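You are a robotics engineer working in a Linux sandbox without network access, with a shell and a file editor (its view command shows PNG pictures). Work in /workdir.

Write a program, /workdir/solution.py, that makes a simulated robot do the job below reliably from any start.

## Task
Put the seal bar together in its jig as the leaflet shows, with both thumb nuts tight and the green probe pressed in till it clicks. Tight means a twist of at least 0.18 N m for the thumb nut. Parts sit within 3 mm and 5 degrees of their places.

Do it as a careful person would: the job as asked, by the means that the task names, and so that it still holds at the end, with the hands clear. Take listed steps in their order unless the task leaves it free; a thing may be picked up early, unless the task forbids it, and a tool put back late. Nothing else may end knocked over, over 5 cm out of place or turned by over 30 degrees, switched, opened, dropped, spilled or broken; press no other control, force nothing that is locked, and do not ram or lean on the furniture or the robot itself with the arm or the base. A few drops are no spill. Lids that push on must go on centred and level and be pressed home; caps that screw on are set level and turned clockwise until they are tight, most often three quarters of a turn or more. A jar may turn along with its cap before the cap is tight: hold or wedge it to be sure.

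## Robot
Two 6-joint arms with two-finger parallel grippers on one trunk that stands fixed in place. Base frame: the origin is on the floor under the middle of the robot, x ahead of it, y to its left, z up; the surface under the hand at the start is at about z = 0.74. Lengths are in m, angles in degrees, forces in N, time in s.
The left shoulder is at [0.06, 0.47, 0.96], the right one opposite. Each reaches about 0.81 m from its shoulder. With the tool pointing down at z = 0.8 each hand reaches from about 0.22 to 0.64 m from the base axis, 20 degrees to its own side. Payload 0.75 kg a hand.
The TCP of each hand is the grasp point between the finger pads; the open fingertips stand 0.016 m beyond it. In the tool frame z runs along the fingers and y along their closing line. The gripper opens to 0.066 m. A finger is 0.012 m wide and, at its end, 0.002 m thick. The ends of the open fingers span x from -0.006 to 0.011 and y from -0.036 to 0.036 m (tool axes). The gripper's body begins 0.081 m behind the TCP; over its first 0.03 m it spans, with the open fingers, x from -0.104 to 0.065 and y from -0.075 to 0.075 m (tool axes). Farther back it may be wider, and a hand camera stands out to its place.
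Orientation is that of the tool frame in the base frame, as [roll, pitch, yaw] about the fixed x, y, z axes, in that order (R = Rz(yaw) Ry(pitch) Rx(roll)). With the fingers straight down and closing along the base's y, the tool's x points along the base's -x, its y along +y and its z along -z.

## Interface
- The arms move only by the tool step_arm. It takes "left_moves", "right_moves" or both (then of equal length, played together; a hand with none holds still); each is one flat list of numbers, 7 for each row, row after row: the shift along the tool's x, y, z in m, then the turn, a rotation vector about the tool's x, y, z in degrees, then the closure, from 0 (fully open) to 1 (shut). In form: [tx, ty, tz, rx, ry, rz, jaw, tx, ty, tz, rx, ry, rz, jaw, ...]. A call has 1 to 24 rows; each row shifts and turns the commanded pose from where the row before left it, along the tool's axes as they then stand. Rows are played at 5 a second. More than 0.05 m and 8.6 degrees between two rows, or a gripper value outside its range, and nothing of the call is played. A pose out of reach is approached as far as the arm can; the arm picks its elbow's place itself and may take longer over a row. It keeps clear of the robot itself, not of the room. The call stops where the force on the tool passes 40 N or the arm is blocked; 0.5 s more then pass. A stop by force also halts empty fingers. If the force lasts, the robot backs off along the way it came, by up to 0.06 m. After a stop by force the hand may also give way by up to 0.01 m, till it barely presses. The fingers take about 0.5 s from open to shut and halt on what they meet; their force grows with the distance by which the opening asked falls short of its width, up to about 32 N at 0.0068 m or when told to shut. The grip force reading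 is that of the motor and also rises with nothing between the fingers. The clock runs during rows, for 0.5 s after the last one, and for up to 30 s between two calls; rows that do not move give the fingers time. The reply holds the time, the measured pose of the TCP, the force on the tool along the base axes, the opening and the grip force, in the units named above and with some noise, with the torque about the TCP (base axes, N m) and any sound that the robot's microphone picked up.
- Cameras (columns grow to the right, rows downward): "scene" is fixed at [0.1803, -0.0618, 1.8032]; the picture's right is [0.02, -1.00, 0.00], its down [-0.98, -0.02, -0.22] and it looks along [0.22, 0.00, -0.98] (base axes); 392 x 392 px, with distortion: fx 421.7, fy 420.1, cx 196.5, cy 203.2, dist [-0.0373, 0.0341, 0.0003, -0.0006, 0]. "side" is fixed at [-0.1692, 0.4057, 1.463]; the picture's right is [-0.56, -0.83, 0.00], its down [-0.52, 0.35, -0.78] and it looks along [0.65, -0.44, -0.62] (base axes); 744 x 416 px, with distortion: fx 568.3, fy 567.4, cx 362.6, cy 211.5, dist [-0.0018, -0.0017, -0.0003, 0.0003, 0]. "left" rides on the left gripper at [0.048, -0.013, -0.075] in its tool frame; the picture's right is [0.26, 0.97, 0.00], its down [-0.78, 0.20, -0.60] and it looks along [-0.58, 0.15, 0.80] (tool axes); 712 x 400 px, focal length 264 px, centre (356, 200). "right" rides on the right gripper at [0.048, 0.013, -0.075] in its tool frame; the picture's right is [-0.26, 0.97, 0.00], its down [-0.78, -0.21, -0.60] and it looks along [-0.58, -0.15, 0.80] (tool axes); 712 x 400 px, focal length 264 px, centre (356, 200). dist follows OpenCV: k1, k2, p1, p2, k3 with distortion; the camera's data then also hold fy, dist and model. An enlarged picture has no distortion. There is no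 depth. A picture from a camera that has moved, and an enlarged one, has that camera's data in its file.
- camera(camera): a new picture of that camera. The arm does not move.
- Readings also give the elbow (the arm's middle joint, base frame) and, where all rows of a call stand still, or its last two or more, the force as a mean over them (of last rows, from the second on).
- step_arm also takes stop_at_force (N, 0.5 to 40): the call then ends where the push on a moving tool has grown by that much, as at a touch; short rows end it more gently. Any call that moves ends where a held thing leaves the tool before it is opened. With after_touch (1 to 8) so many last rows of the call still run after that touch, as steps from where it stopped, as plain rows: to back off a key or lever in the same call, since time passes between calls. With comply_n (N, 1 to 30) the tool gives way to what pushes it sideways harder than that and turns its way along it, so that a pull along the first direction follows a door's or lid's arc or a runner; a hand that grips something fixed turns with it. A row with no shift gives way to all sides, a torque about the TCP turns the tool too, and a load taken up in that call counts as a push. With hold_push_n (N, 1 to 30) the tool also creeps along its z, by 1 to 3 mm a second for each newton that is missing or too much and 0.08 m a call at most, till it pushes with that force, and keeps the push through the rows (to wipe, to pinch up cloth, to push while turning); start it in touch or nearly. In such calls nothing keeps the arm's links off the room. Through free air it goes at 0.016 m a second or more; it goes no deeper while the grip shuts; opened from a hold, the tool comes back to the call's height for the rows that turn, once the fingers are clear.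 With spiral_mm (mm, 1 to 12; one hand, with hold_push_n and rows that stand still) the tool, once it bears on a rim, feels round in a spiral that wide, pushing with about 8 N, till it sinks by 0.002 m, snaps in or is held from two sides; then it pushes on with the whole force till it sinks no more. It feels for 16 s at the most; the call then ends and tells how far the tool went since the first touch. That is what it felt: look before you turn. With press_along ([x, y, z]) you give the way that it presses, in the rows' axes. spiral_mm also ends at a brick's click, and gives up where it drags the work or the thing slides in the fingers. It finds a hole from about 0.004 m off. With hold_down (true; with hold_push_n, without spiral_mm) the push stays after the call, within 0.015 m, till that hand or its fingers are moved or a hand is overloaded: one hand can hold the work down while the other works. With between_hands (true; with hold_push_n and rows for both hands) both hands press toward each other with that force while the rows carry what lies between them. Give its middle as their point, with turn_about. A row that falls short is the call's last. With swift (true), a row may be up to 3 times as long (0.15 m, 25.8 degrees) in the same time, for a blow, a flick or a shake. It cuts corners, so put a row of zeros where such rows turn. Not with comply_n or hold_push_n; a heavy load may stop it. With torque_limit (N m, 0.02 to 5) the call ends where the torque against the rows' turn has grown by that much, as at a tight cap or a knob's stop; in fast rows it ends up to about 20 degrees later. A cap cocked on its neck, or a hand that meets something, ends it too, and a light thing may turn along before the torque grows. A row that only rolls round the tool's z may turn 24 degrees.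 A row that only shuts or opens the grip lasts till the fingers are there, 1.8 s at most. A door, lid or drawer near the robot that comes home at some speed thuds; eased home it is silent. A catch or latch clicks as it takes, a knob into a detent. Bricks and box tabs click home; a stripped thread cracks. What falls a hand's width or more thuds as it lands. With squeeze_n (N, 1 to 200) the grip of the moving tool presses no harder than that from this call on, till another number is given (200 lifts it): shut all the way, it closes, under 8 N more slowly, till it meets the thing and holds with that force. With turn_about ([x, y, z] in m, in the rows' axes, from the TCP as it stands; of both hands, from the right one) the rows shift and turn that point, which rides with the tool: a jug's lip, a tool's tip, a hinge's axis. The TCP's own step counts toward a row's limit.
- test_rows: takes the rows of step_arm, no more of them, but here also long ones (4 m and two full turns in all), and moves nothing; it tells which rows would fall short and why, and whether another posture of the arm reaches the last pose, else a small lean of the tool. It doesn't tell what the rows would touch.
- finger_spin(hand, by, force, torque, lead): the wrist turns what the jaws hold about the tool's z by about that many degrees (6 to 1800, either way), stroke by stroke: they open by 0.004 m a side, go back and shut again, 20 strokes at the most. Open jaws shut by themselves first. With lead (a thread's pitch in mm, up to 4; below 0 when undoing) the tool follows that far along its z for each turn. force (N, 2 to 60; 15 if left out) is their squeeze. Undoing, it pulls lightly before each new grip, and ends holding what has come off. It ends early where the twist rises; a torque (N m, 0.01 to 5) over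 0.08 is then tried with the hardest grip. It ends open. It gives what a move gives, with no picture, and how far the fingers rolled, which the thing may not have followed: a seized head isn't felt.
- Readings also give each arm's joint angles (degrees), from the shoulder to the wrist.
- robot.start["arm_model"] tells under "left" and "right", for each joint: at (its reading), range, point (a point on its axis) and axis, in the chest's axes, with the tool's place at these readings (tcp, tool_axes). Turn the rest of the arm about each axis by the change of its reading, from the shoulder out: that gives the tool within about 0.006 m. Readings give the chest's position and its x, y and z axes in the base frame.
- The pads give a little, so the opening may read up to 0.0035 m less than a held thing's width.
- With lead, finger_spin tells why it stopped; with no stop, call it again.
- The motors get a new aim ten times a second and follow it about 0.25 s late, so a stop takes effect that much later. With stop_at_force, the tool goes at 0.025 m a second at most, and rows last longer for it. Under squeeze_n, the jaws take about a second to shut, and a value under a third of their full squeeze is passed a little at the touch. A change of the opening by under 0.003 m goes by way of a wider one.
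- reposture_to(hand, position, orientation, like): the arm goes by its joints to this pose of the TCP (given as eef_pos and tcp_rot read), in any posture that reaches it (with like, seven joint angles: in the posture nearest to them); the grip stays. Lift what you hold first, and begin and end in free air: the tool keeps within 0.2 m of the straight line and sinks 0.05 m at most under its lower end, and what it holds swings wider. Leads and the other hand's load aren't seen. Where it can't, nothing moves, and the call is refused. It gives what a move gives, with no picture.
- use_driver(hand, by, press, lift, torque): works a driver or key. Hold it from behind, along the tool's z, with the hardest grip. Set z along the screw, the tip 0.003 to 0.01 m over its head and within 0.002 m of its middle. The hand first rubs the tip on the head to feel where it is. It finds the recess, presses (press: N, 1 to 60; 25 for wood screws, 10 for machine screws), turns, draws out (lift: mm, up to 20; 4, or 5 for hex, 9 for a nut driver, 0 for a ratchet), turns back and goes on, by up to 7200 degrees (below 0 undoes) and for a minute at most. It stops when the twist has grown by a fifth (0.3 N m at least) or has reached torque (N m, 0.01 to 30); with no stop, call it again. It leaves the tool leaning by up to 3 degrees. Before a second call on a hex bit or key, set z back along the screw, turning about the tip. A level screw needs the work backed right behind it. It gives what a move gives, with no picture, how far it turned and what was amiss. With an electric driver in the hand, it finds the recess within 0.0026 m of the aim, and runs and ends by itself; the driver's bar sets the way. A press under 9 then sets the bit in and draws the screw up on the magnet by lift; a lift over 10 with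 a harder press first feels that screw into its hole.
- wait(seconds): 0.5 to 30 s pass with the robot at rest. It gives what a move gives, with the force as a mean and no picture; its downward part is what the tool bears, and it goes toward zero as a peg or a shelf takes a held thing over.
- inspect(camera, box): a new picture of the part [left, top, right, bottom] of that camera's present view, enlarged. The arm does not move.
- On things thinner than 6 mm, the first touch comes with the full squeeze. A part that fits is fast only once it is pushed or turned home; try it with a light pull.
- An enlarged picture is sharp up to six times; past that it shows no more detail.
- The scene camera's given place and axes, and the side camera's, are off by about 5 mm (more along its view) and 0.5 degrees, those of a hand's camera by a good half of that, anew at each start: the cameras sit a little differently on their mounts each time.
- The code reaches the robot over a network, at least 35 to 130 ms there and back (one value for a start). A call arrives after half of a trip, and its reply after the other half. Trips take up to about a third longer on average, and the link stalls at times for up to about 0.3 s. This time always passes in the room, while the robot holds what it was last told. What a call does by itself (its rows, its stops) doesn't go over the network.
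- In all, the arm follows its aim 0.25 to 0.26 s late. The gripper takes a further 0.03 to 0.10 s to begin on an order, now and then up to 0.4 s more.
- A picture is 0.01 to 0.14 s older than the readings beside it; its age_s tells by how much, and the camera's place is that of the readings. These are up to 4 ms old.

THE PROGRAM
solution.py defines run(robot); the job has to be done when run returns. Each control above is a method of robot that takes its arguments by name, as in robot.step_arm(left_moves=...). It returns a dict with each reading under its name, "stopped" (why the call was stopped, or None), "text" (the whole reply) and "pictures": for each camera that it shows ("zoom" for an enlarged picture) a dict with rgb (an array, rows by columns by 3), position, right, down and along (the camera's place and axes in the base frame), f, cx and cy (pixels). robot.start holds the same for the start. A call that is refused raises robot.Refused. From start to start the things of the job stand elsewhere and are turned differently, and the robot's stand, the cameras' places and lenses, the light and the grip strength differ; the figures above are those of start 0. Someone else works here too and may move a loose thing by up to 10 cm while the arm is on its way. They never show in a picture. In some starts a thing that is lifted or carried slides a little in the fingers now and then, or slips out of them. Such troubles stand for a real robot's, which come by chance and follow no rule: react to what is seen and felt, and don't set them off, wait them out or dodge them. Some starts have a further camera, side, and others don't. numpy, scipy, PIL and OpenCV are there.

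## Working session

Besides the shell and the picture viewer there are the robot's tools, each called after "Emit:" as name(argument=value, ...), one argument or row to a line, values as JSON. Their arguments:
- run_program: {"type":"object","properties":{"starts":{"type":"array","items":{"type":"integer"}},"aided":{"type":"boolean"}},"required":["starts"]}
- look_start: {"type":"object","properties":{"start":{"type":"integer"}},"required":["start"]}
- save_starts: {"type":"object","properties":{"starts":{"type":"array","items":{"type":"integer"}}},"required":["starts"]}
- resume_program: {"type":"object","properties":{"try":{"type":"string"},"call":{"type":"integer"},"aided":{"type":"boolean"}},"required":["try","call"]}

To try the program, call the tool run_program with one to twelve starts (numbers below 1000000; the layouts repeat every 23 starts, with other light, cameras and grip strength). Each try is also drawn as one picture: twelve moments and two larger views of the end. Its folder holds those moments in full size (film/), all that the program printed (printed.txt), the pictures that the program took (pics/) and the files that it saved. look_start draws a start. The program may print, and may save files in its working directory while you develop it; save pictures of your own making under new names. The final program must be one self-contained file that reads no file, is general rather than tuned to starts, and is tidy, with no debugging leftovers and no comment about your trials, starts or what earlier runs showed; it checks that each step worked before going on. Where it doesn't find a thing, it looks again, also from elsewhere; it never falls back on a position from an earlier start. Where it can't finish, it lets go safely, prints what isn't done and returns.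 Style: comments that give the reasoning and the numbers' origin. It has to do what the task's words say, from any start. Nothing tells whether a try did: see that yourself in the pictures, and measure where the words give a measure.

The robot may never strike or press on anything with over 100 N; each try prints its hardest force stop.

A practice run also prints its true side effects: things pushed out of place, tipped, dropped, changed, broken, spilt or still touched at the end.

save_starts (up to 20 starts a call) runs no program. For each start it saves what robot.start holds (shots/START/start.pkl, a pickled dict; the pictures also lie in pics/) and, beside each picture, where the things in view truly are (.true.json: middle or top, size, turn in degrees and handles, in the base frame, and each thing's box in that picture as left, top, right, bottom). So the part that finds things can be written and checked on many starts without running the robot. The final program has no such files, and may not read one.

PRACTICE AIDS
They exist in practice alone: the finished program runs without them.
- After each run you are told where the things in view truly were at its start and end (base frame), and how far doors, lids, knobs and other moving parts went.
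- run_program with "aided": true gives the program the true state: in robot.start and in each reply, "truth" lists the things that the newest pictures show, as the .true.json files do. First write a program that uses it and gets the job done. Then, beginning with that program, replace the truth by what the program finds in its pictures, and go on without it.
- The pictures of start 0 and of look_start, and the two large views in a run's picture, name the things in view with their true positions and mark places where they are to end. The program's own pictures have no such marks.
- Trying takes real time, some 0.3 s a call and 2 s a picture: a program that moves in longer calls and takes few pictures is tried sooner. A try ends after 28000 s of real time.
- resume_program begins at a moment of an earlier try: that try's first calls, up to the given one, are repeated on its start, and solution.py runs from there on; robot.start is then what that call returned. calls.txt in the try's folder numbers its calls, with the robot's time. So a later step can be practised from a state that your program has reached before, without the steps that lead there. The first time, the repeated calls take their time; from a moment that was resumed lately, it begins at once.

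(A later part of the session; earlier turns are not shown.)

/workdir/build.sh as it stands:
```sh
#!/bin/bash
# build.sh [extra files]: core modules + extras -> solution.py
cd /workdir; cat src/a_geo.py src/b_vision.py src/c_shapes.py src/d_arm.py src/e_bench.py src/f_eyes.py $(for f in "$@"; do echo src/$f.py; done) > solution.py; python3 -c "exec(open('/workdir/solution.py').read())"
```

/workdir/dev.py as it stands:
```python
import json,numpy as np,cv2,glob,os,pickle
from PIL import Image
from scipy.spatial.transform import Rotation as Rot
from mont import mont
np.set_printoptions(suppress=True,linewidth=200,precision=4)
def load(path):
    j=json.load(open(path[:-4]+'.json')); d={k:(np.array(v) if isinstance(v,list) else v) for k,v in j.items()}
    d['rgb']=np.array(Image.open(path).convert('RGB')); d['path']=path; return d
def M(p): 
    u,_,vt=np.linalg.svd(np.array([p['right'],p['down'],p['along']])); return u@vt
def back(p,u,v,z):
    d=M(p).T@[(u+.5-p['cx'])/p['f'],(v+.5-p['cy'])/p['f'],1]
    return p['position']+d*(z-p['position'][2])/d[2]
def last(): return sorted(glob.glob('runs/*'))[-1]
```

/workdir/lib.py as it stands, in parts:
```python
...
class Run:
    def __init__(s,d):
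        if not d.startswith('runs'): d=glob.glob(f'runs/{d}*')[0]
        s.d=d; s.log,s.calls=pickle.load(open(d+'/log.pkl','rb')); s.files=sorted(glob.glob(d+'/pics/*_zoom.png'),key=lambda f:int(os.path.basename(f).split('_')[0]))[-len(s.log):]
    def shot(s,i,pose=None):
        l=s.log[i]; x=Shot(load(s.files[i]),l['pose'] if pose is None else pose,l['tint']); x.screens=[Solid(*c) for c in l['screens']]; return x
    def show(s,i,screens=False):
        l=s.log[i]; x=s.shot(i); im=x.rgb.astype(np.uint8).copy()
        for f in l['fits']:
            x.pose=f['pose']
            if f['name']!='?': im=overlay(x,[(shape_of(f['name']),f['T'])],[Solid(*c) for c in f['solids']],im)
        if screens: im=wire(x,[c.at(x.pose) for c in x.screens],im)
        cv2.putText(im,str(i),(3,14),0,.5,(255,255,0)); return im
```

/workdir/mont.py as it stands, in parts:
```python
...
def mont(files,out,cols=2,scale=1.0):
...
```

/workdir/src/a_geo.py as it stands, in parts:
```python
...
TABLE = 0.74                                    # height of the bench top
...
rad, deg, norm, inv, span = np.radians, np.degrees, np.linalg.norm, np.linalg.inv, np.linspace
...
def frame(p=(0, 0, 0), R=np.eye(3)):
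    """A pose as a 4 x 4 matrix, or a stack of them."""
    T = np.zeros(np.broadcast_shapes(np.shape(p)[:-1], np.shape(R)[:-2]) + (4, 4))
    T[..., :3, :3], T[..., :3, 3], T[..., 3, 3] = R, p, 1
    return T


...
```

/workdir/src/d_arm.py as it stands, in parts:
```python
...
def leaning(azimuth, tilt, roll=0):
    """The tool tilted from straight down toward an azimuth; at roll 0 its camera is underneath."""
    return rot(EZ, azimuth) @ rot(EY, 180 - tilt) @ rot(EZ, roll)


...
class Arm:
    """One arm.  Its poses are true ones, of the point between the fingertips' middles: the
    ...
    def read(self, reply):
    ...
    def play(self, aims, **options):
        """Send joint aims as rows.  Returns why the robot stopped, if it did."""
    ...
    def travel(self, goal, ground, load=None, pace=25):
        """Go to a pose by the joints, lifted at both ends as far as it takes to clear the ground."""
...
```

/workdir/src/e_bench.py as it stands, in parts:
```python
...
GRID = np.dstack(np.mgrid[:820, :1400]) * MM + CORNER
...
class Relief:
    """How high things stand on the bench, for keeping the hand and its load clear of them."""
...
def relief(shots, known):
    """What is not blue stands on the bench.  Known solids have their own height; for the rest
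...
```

View /workdir/v/a.png

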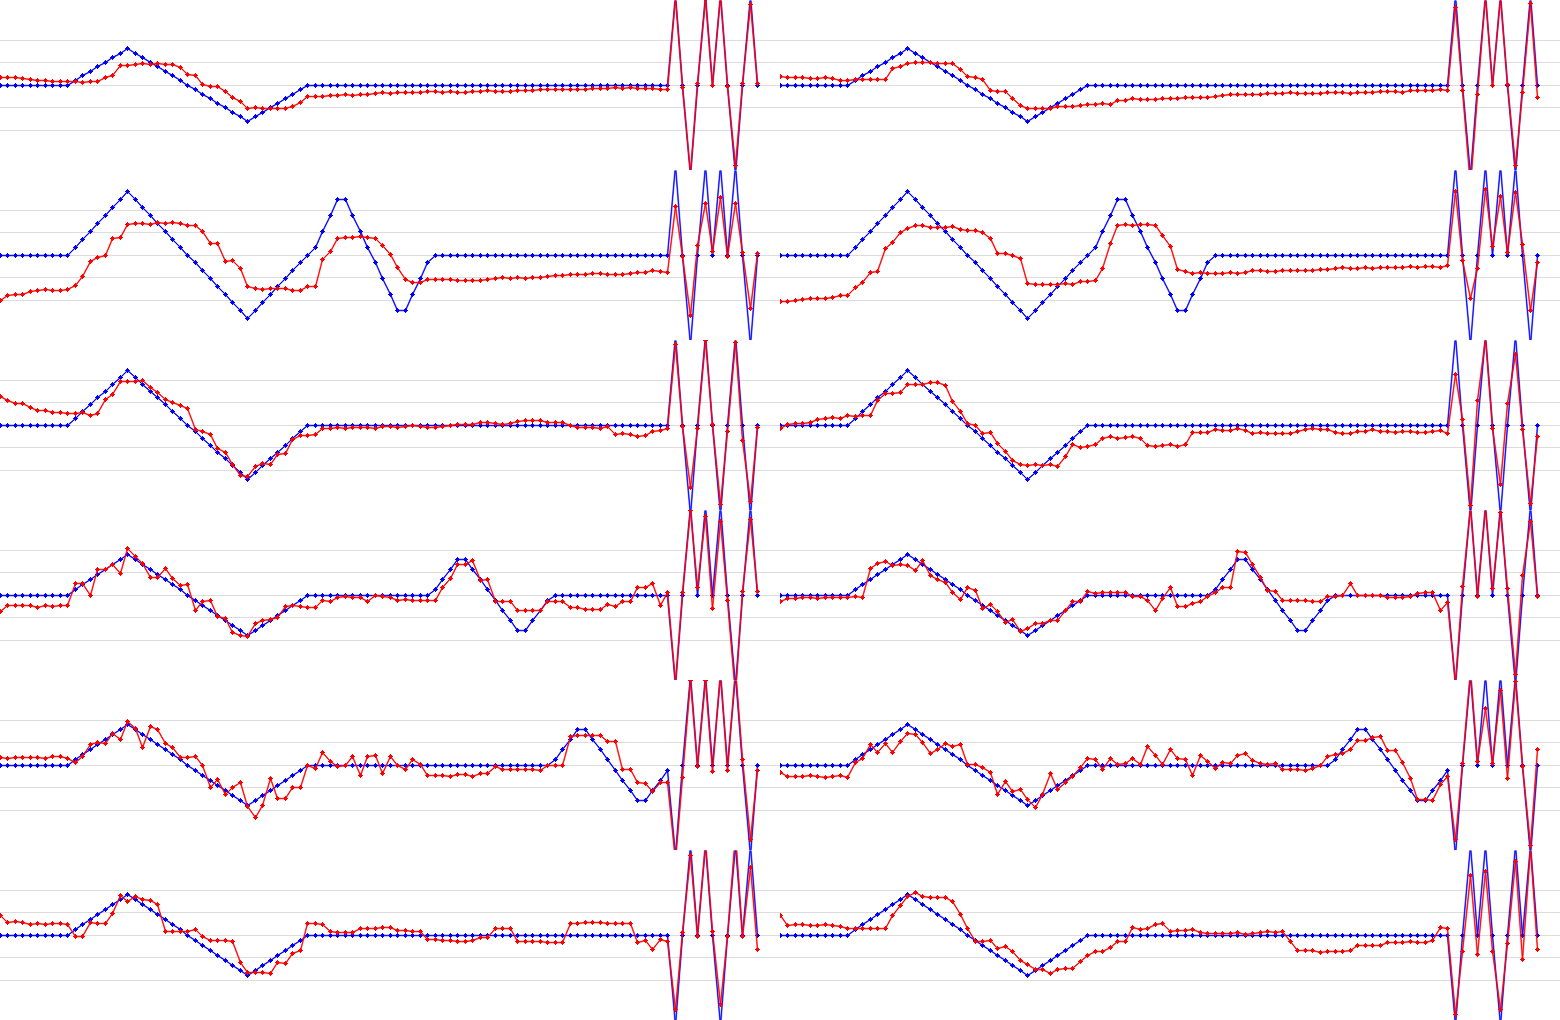

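```bash
cd /workdir && cat > src/x5.py <<'E'
def run(robot):
    a = Arm(robot, 'right')
    flat = Relief(np.full(GRID.shape[:2], TABLE, np.float32))
    a.travel(frame((.52, -.06, .90), leaning(80, 38, 0)), flat)
    c = a.aim.copy(); e = np.eye(6)
    a.read(robot.wait(seconds=5))
    for j, step, n in ((1, .005, 1), (1, .03, 1), (1, .1, 1), (1, .3, 1), (1, .3, 8), (0, .1, 1), (0, .3, 1), (5, .3, 1), (4, .1, 1), (4, .3, 8)):
        Q = [a.q]
        for i in range(10):
            c2 = c + rad(step) * e[j] * (1 if i % 10 < 5 else -1)
            a.play(np.vstack([span(c, c2, n + 1)[1:], c2])); c = c2; Q.append(a.q)
        print('joint', j, step, n); print(deg(np.diff(Q, axis=0)).round(2).T)
E
./build.sh x5 dbg
```

```text
(no output)
```

Emit:
run_program(
  starts=[1],
  aided=true,
)

```text
start 1: the program ran to its end; ended at 144 s after 103 calls; force stops 0; side effects: none; picture: runs/010_start1/film.png
truly, at the start (base frame, m): cartridge heater middle [0.569, 0.29, 0.76], turned -90.0 degrees; cartridge heater middle [0.623, 0.29, 0.76], turned -90.0 degrees; heater clamp middle [0.443, 0.107, 0.748], turned 111.0 degrees; insulating plate middle [0.441, -0.333, 0.754], turned -106.0 degrees; thumb nut middle [0.411, -0.133, 0.749], turned -170.0 degrees; thumb nut middle [0.563, -0.249, 0.749], turned -174.0 degrees; temperature probe middle [0.492, -0.113, 0.749], turned -143.0 degrees; seal bar middle [0.575, 0.0, 0.778], turned -90.0 degrees
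truly, at the end (base frame, m): cartridge heater middle [0.569, 0.29, 0.76], turned -90.0 degrees; cartridge heater middle [0.623, 0.29, 0.76], turned -90.0 degrees; heater clamp middle [0.443, 0.107, 0.748], turned 111.0 degrees; insulating plate middle [0.441, -0.333, 0.754], turned -106.0 degrees; thumb nut middle [0.411, -0.133, 0.749], turned -170.0 degrees; thumb nut middle [0.563, -0.249, 0.749], turned -174.0 degrees; temperature probe middle [0.492, -0.113, 0.749], turned -143.0 degrees; seal bar middle [0.575, 0.0, 0.778], turned -90.0 degrees; leaflet middle [0.783, 0.015, 0.873], turned -96.0 degrees
5 -0.02 -0.25]
 [-0.31  0.2  -0.15  0.08 -0.07  0.16  0.07  0.19  0.36 -0.34]
 [ 0.01 -0.01 -0.11 -0.12 -0.01 -0.01  0.03 -0.02  0.01  0.14]]
joint 1 0.3 8
[[ 0.01  0.01 -0.02  0.01 -0.01  0.01 -0.    0.01 -0.04  0.03]
 [-0.07 -0.02  0.01  0.07  0.18 -0.01 -0.01  0.05 -0.06 -0.05]
 [ 0.02  0.07  0.01 -0.02  0.02  0.01 -0.01 -0.06 -0.01  0.08]
 [ 0.01 -0.14  0.28  0.25 -0.42 -0.25  0.15  0.01  0.32  0.05]
 [-0.26  0.06  0.14 -0.34  0.08  0.21 -0.15  0.17  0.22 -0.52]
 [-0.03  0.09 -0.03 -0.37  0.32  0.41 -0.14  0.   -0.11 -0.03]]
joint 0 0.1 1
[[-0.    0.01  0.01  0.12  0.04  0.01 -0.    0.   -0.   -0.01]
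 [-0.02 -0.03 -0.02 -0.03  0.01 -0.03 -0.01 -0.01 -0.02 -0.03]
 [-0.01  0.01  0.01  0.06 -0.05  0.   -0.01 -0.02 -0.    0.01]
 [-0.01 -0.01 -0.02 -0.    0.09  0.    0.   -0.01  0.    0.03]
 [ 0.01  0.01 -0.03  0.    0.2   0.01  0.02 -0.04  0.01 -0.01]
 [-0.03  0.01  0.01 -0.04 -0.    0.01 -0.31  0.01  0.   -0.01]]
joint 0 0.3 1
[[-0.    0.19  0.19  0.32  0.22 -0.01  0.01 -0.15 -0.37 -0.32]
 [-0.04 -0.02 -0.01 -0.03 -0.02  0.   -0.02 -0.01 -0.04  0.01]
 [ 0.02 -0.04 -0.01  0.03  0.01 -0.02  0.    0.    0.01 -0.05]
 [-0.08 -0.11  0.04  0.02  0.12  0.11 -0.08 -0.18 -0.07  0.23]
 [-0.01 -0.17  0.4  -0.15 -0.02  0.07  0.   -0.25  0.47 -0.22]
 [ 0.03  0.18  0.08 -0.    0.01 -0.3  -0.01 -0.04  0.13  0.  ]]
joint 5 0.3 1
[[-0.03 -0.01 -0.   -0.01 -0.01 -0.01 -0.   -0.02  0.01 -0.01]
 [-0.02 -0.01 -0.04 -0.01 -0.02  0.    0.03 -0.02  0.   -0.01]
 [ 0.03 -0.02  0.04  0.01 -0.   -0.01 -0.01 -0.18 -0.06 -0.  ]
 [ 0.08 -0.18 -0.01  0.07 -0.    0.01  0.    0.01  0.01 -0.  ]
 [-0.05 -0.12  0.    0.1   0.01  0.01 -0.01  0.48 -0.23  0.01]
 [-0.04  0.46  0.    0.37  0.   -0.   -0.   -0.   -0.47 -0.  ]]
joint 4 0.1 1
[[-0.   -0.03  0.02 -0.02 -0.01 -0.    0.   -0.01 -0.01  0.  ]
 [-0.   -0.04  0.   -0.01 -0.02 -0.01  0.   -0.03 -0.01 -0.01]
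 [-0.01  0.08  0.16  0.04  0.05  0.02  0.    0.04 -0.   -0.01]
 [ 0.    0.    0.12  0.07  0.01 -0.    0.   -0.02 -0.   -0.  ]
 [-0.   -0.07 -0.22  0.01 -0.02  0.01  0.    0.13  0.01  0.07]
 [ 0.   -0.02 -0.17 -0.09 -0.01 -0.    0.    0.   -0.    0.  ]]
joint 4 0.3 8
[[-0.02  0.   -0.02 -0.02 -0.01  0.   -0.02  0.03 -0.02 -0.03]
 [-0.01  0.01 -0.01 -0.04 -0.   -0.04  0.01 -0.02  0.01 -0.01]
 [-0.02  0.02 -0.02  0.02 -0.01  0.03 -0.02 -0.08 -0.05 -0.02]
 [ 0.04 -0.3  -0.   -0.22  0.   -0.    0.01  0.32 -0.02 -0.18]
 [ 0.    0.62  0.    0.4  -0.    0.03 -0.05 -0.57  0.16 -0.9 ]
 [-0.01 -0.11 -0.   -0.01  0.    0.   -0.01  0.14  0.01  0.28]]
```

```bash
cd /workdir && cat runs/010*/printed.txt
```

```text
joint 1 0.005 1
[[-0.01 -0.   -0.   -0.01 -0.01  0.01 -0.   -0.   -0.    0.  ]
 [ 0.01  0.01  0.01  0.03  0.02 -0.02  0.01  0.01  0.01  0.03]
 [-0.01 -0.01 -0.01 -0.05 -0.03  0.02 -0.01 -0.01 -0.01 -0.03]
 [ 0.03  0.    0.    0.    0.    0.    0.    0.    0.   -0.02]
 [-0.01 -0.01 -0.01  0.03  0.01 -0.05 -0.01 -0.01 -0.01 -0.01]
 [-0.01 -0.   -0.   -0.   -0.    0.01 -0.   -0.   -0.    0.01]]
joint 1 0.03 1
[[ 0.   -0.   -0.02 -0.   -0.01  0.   -0.   -0.01 -0.    0.  ]
 [ 0.    0.01  0.05  0.02  0.01  0.01  0.02  0.01  0.01  0.  ]
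 [ 0.   -0.01 -0.04 -0.01 -0.01  0.   -0.01  0.01 -0.01  0.  ]
 [ 0.    0.    0.04  0.    0.   -0.    0.    0.05  0.    0.  ]
 [ 0.   -0.01 -0.14 -0.01  0.02 -0.   -0.01 -0.   -0.01  0.  ]
 [ 0.   -0.   -0.07 -0.   -0.   -0.   -0.   -0.03 -0.    0.  ]]
joint 1 0.1 1
[[ 0.    0.03 -0.01 -0.01  0.    0.   -0.01  0.01 -0.02 -0.  ]
 [ 0.01 -0.03  0.06  0.36  0.06  0.03  0.01 -0.01 -0.01 -0.01]
 [ 0.    0.04 -0.02 -0.09 -0.01 -0.06 -0.04 -0.01  0.02  0.01]
 [-0.    0.02  0.03 -0.01  0.   -0.01  0.03 -0.05  0.01  0.01]
 [-0.   -0.15 -0.01  0.38 -0.01  0.02  0.18  0.01 -0.37 -0.02]
 [-0.    0.   -0.07  0.02 -0.01  0.01 -0.01  0.08 -0.02  0.03]]
joint 1 0.3 1
[[ 0.01  0.   -0.01 -0.01 -0.01  0.    0.   -0.02  0.01  0.01]
 [ 0.01 -0.01  0.07  0.42  0.11  0.08  0.   -0.04 -0.    0.01]
 [-0.    0.12  0.    0.07  0.04 -0.03 -0.    0.02 -0.17 -0.05]
 [ 0.1   0.08  0.12 -0.02  0.02  0.   -0.09 -0.05 -0.02 -0.25]
 [-0.31  0.2  -0.15  0.08 -0.07  0.16  0.07  0.19  0.36 -0.34]
 [ 0.01 -0.01 -0.11 -0.12 -0.01 -0.01  0.03 -0.02  0.01  0.14]]
joint 1 0.3 8
[[ 0.01  0.01 -0.02  0.01 -0.01  0.01 -0.    0.01 -0.04  0.03]
 [-0.07 -0.02  0.01  0.07  0.18 -0.01 -0.01  0.05 -0.06 -0.05]
 [ 0.02  0.07  0.01 -0.02  0.02  0.01 -0.01 -0.06 -0.01  0.08]
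 [ 0.01 -0.14  0.28  0.25 -0.42 -0.25  0.15  0.01  0.32  0.05]
 [-0.26  0.06  0.14 -0.34  0.08  0.21 -0.15  0.17  0.22 -0.52]
 [-0.03  0.09 -0.03 -0.37  0.32  0.41 -0.14  0.   -0.11 -0.03]]
joint 0 0.1 1
[[-0.    0.01  0.01  0.12  0.04  0.01 -0.    0.   -0.   -0.01]
 [-0.02 -0.03 -0.02 -0.03  0.01 -0.03 -0.01 -0.01 -0.02 -0.03]
 [-0.01  0.01  0.01  0.06 -0.05  0.   -0.01 -0.02 -0.    0.01]
 [-0.01 -0.01 -0.02 -0.    0.09  0.    0.   -0.01  0.    0.03]
 [ 0.01  0.01 -0.03  0.    0.2   0.01  0.02 -0.04  0.01 -0.01]
 [-0.03  0.01  0.01 -0.04 -0.    0.01 -0.31  0.01  0.   -0.01]]
joint 0 0.3 1
[[-0.    0.19  0.19  0.32  0.22 -0.01  0.01 -0.15 -0.37 -0.32]
 [-0.04 -0.02 -0.01 -0.03 -0.02  0.   -0.02 -0.01 -0.04  0.01]
 [ 0.02 -0.04 -0.01  0.03  0.01 -0.02  0.    0.    0.01 -0.05]
 [-0.08 -0.11  0.04  0.02  0.12  0.11 -0.08 -0.18 -0.07  0.23]
 [-0.01 -0.17  0.4  -0.15 -0.02  0.07  0.   -0.25  0.47 -0.22]
 [ 0.03  0.18  0.08 -0.    0.01 -0.3  -0.01 -0.04  0.13  0.  ]]
joint 5 0.3 1
[[-0.03 -0.01 -0.   -0.01 -0.01 -0.01 -0.   -0.02  0.01 -0.01]
 [-0.02 -0.01 -0.04 -0.01 -0.02  0.    0.03 -0.02  0.   -0.01]
 [ 0.03 -0.02  0.04  0.01 -0.   -0.01 -0.01 -0.18 -0.06 -0.  ]
 [ 0.08 -0.18 -0.01  0.07 -0.    0.01  0.    0.01  0.01 -0.  ]
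 [-0.05 -0.12  0.    0.1   0.01  0.01 -0.01  0.48 -0.23  0.01]
 [-0.04  0.46  0.    0.37  0.   -0.   -0.   -0.   -0.47 -0.  ]]
joint 4 0.1 1
[[-0.   -0.03  0.02 -0.02 -0.01 -0.    0.   -0.01 -0.01  0.  ]
 [-0.   -0.04  0.   -0.01 -0.02 -0.01  0.   -0.03 -0.01 -0.01]
 [-0.01  0.08  0.16  0.04  0.05  0.02  0.    0.04 -0.   -0.01]
 [ 0.    0.    0.12  0.07  0.01 -0.    0.   -0.02 -0.   -0.  ]
 [-0.   -0.07 -0.22  0.01 -0.02  0.01  0.    0.13  0.01  0.07]
 [ 0.   -0.02 -0.17 -0.09 -0.01 -0.    0.    0.   -0.    0.  ]]
joint 4 0.3 8
[[-0.02  0.   -0.02 -0.02 -0.01  0.   -0.02  0.03 -0.02 -0.03]
 [-0.01  0.01 -0.01 -0.04 -0.   -0.04  0.01 -0.02  0.01 -0.01]
 [-0.02  0.02 -0.02  0.02 -0.01  0.03 -0.02 -0.08 -0.05 -0.02]
 [ 0.04 -0.3  -0.   -0.22  0.   -0.    0.01  0.32 -0.02 -0.18]
 [ 0.    0.62  0.    0.4  -0.    0.03 -0.05 -0.57  0.16 -0.9 ]
 [-0.01 -0.11 -0.   -0.01  0.    0.   -0.01  0.14  0.01  0.28]]
```

```bash
cd /workdir && cat > t4.py <<'E'
from lib import *
r=Run('008_start1/')
PAL=np.array([[0,0,255],[255,200,0],[160,60,0],[0,200,0],[230,230,230],[0,0,0],[128,128,128]],np.uint8)
print(r.log[26]['tint'],r.log[10]['tint'],r.log[0]['tint'])
ims=[r.show(25),r.show(26),PAL[r.shot(26).colours],r.show(28)]
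for d in('008_start1','008_start16'): ims.append(cv2.resize(cv2.imread(f'runs/{d}/relief.png'),(700,410)))
mont(ims,'v/a.png',2,1)
E
python3 t4.py
```

```text
Traceback (most recent call last):
  File "/workdir/t4.py", line 2, in <module>
    r=Run('008_start1/')
  File "/workdir/lib.py", line 25, in __init__
    s.d=d; s.log,s.calls=pickle.load(open(d+'/log.pkl','rb')); s.files=sorted(glob.glob(d+'/pics/*_zoom.png'),key=lambda f:int(os.path.basename(f).split('_')[0]))[-len(s.log):]
                                     ~~~~^^^^^^^^^^^^^^^^^^^
FileNotFoundError: [Errno 2] No such file or directory: 'runs/008_start1/film/log.pkl'
```

View /workdir/v/a.png

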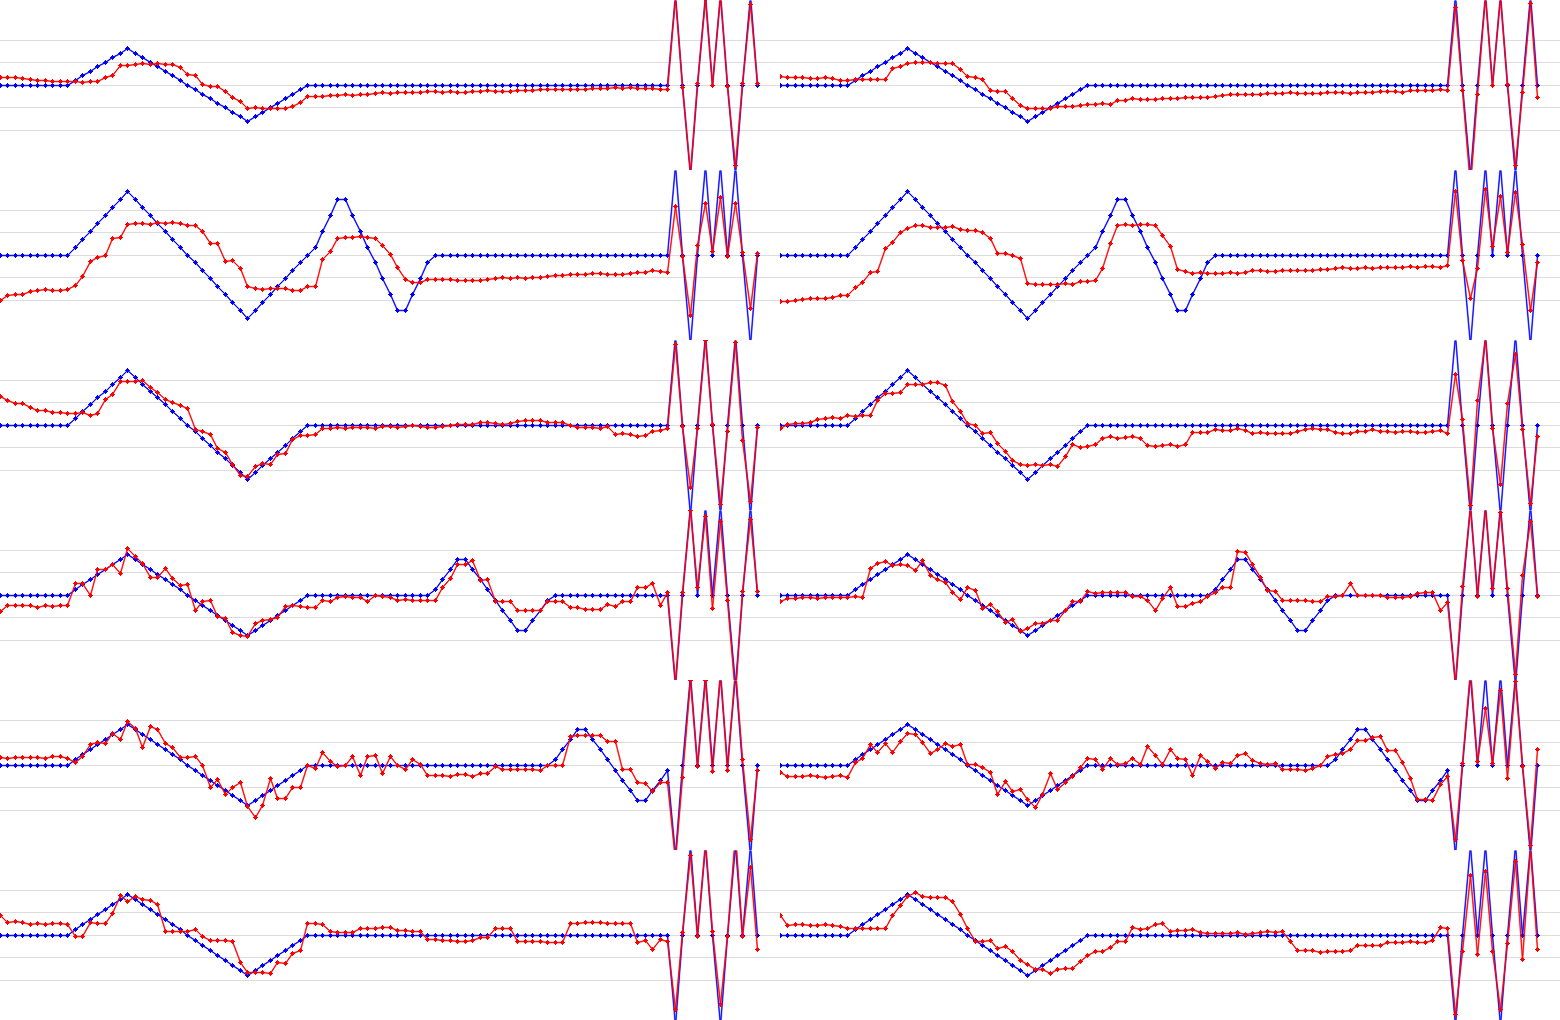

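```bash
cd /workdir && sed -i "s#if not d.startswith('runs'): d=glob.glob(f'runs/{d}\*')\[0\]#d='runs/'+d#" lib.py && sed -i "s#008_start1/'#008_start1'#" t4.py && python3 t4.py
```

```text
[ 4.7777 -0.4954 -0.0079] [ 4.6256 -0.4944 -0.011 ] [ 4.4318 -0.3727  0.018 ]
```

View /workdir/v/a.png

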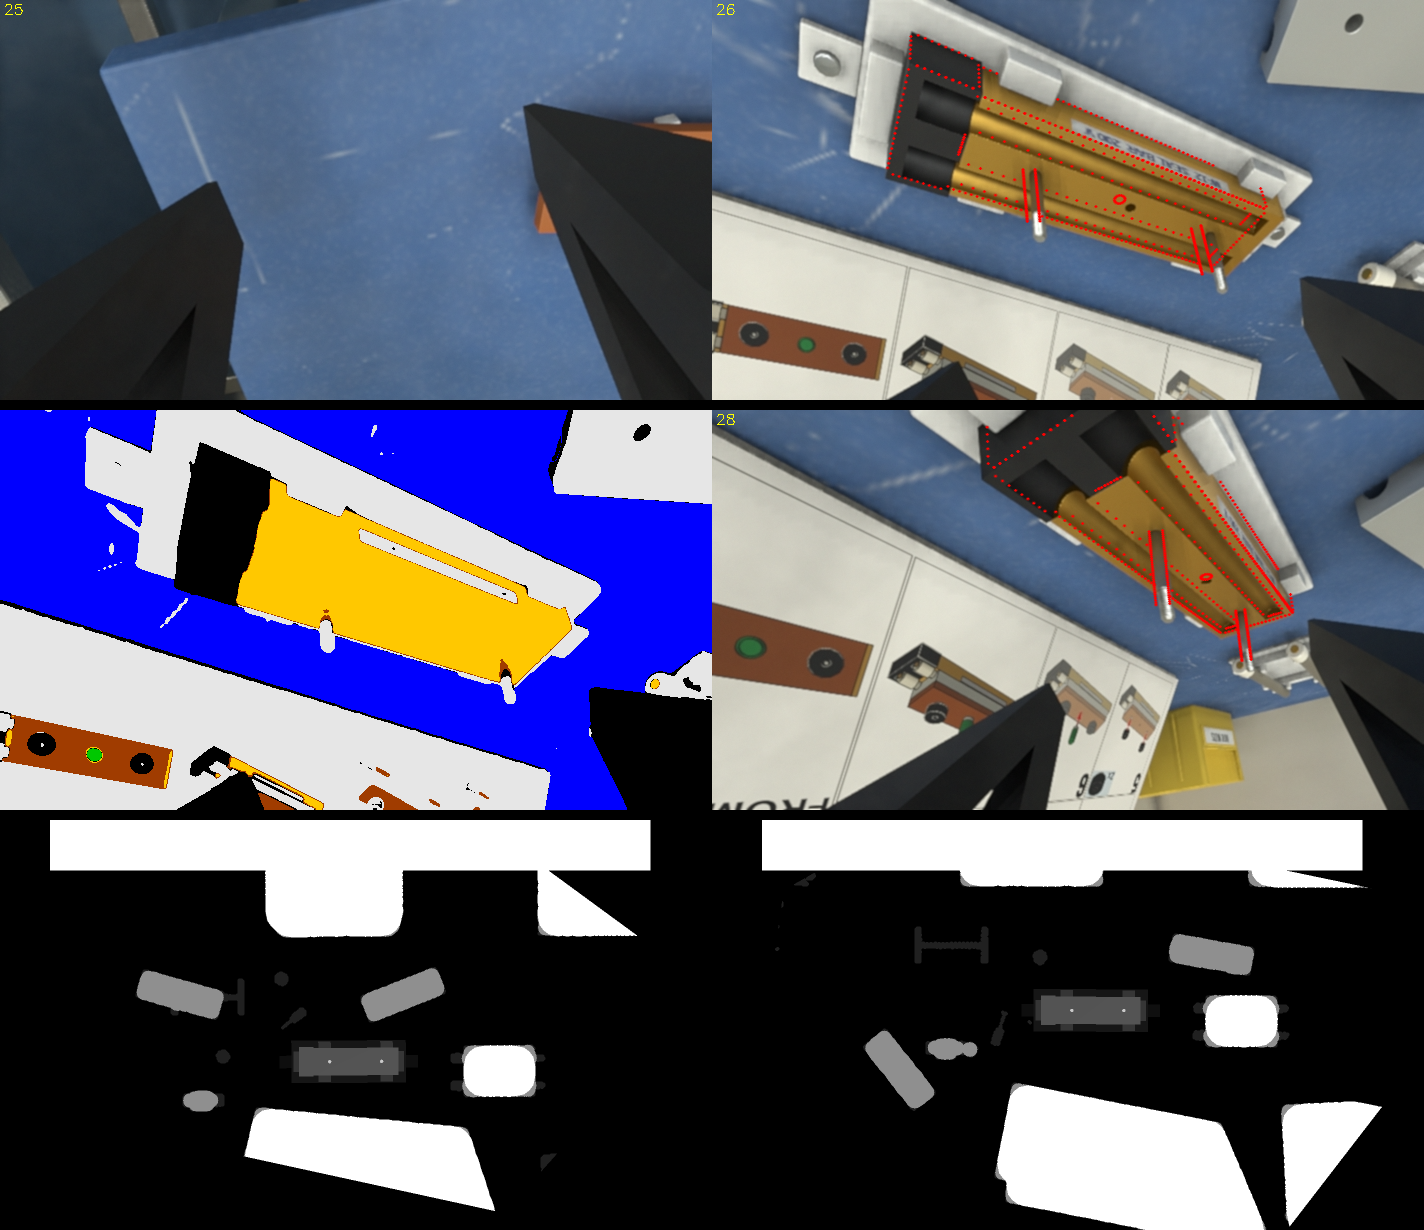

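```bash
cd /workdir && cat > t4.py <<'E'
from lib import *
r=Run('008_start1'); q=Run('008_start0')
print([ (i,l['camera'][0]) for i,l in enumerate(r.log)][14:])
mont([r.show(i) for i in(16,17,20,22,23,39,43,44)]+[q.show(i) for i in(42,43)],'v/a.png',2,1)
E
python3 t4.py
```

```text
[(14, 'l'), (15, 'l'), (16, 'l'), (17, 'l'), (18, 'l'), (19, 'l'), (20, 'l'), (21, 'l'), (22, 'l'), (23, 'l'), (24, 'l'), (25, 'r'), (26, 'r'), (27, 'r'), (28, 'r'), (29, 'r'), (30, 'r'), (31, 'r'), (32, 'r'), (33, 'r'), (34, 'r'), (35, 'r'), (36, 'r'), (37, 'r'), (38, 'r'), (39, 'r'), (40, 'r'), (41, 'r'), (42, 'r'), (43, 'r'), (44, 'r')]
```

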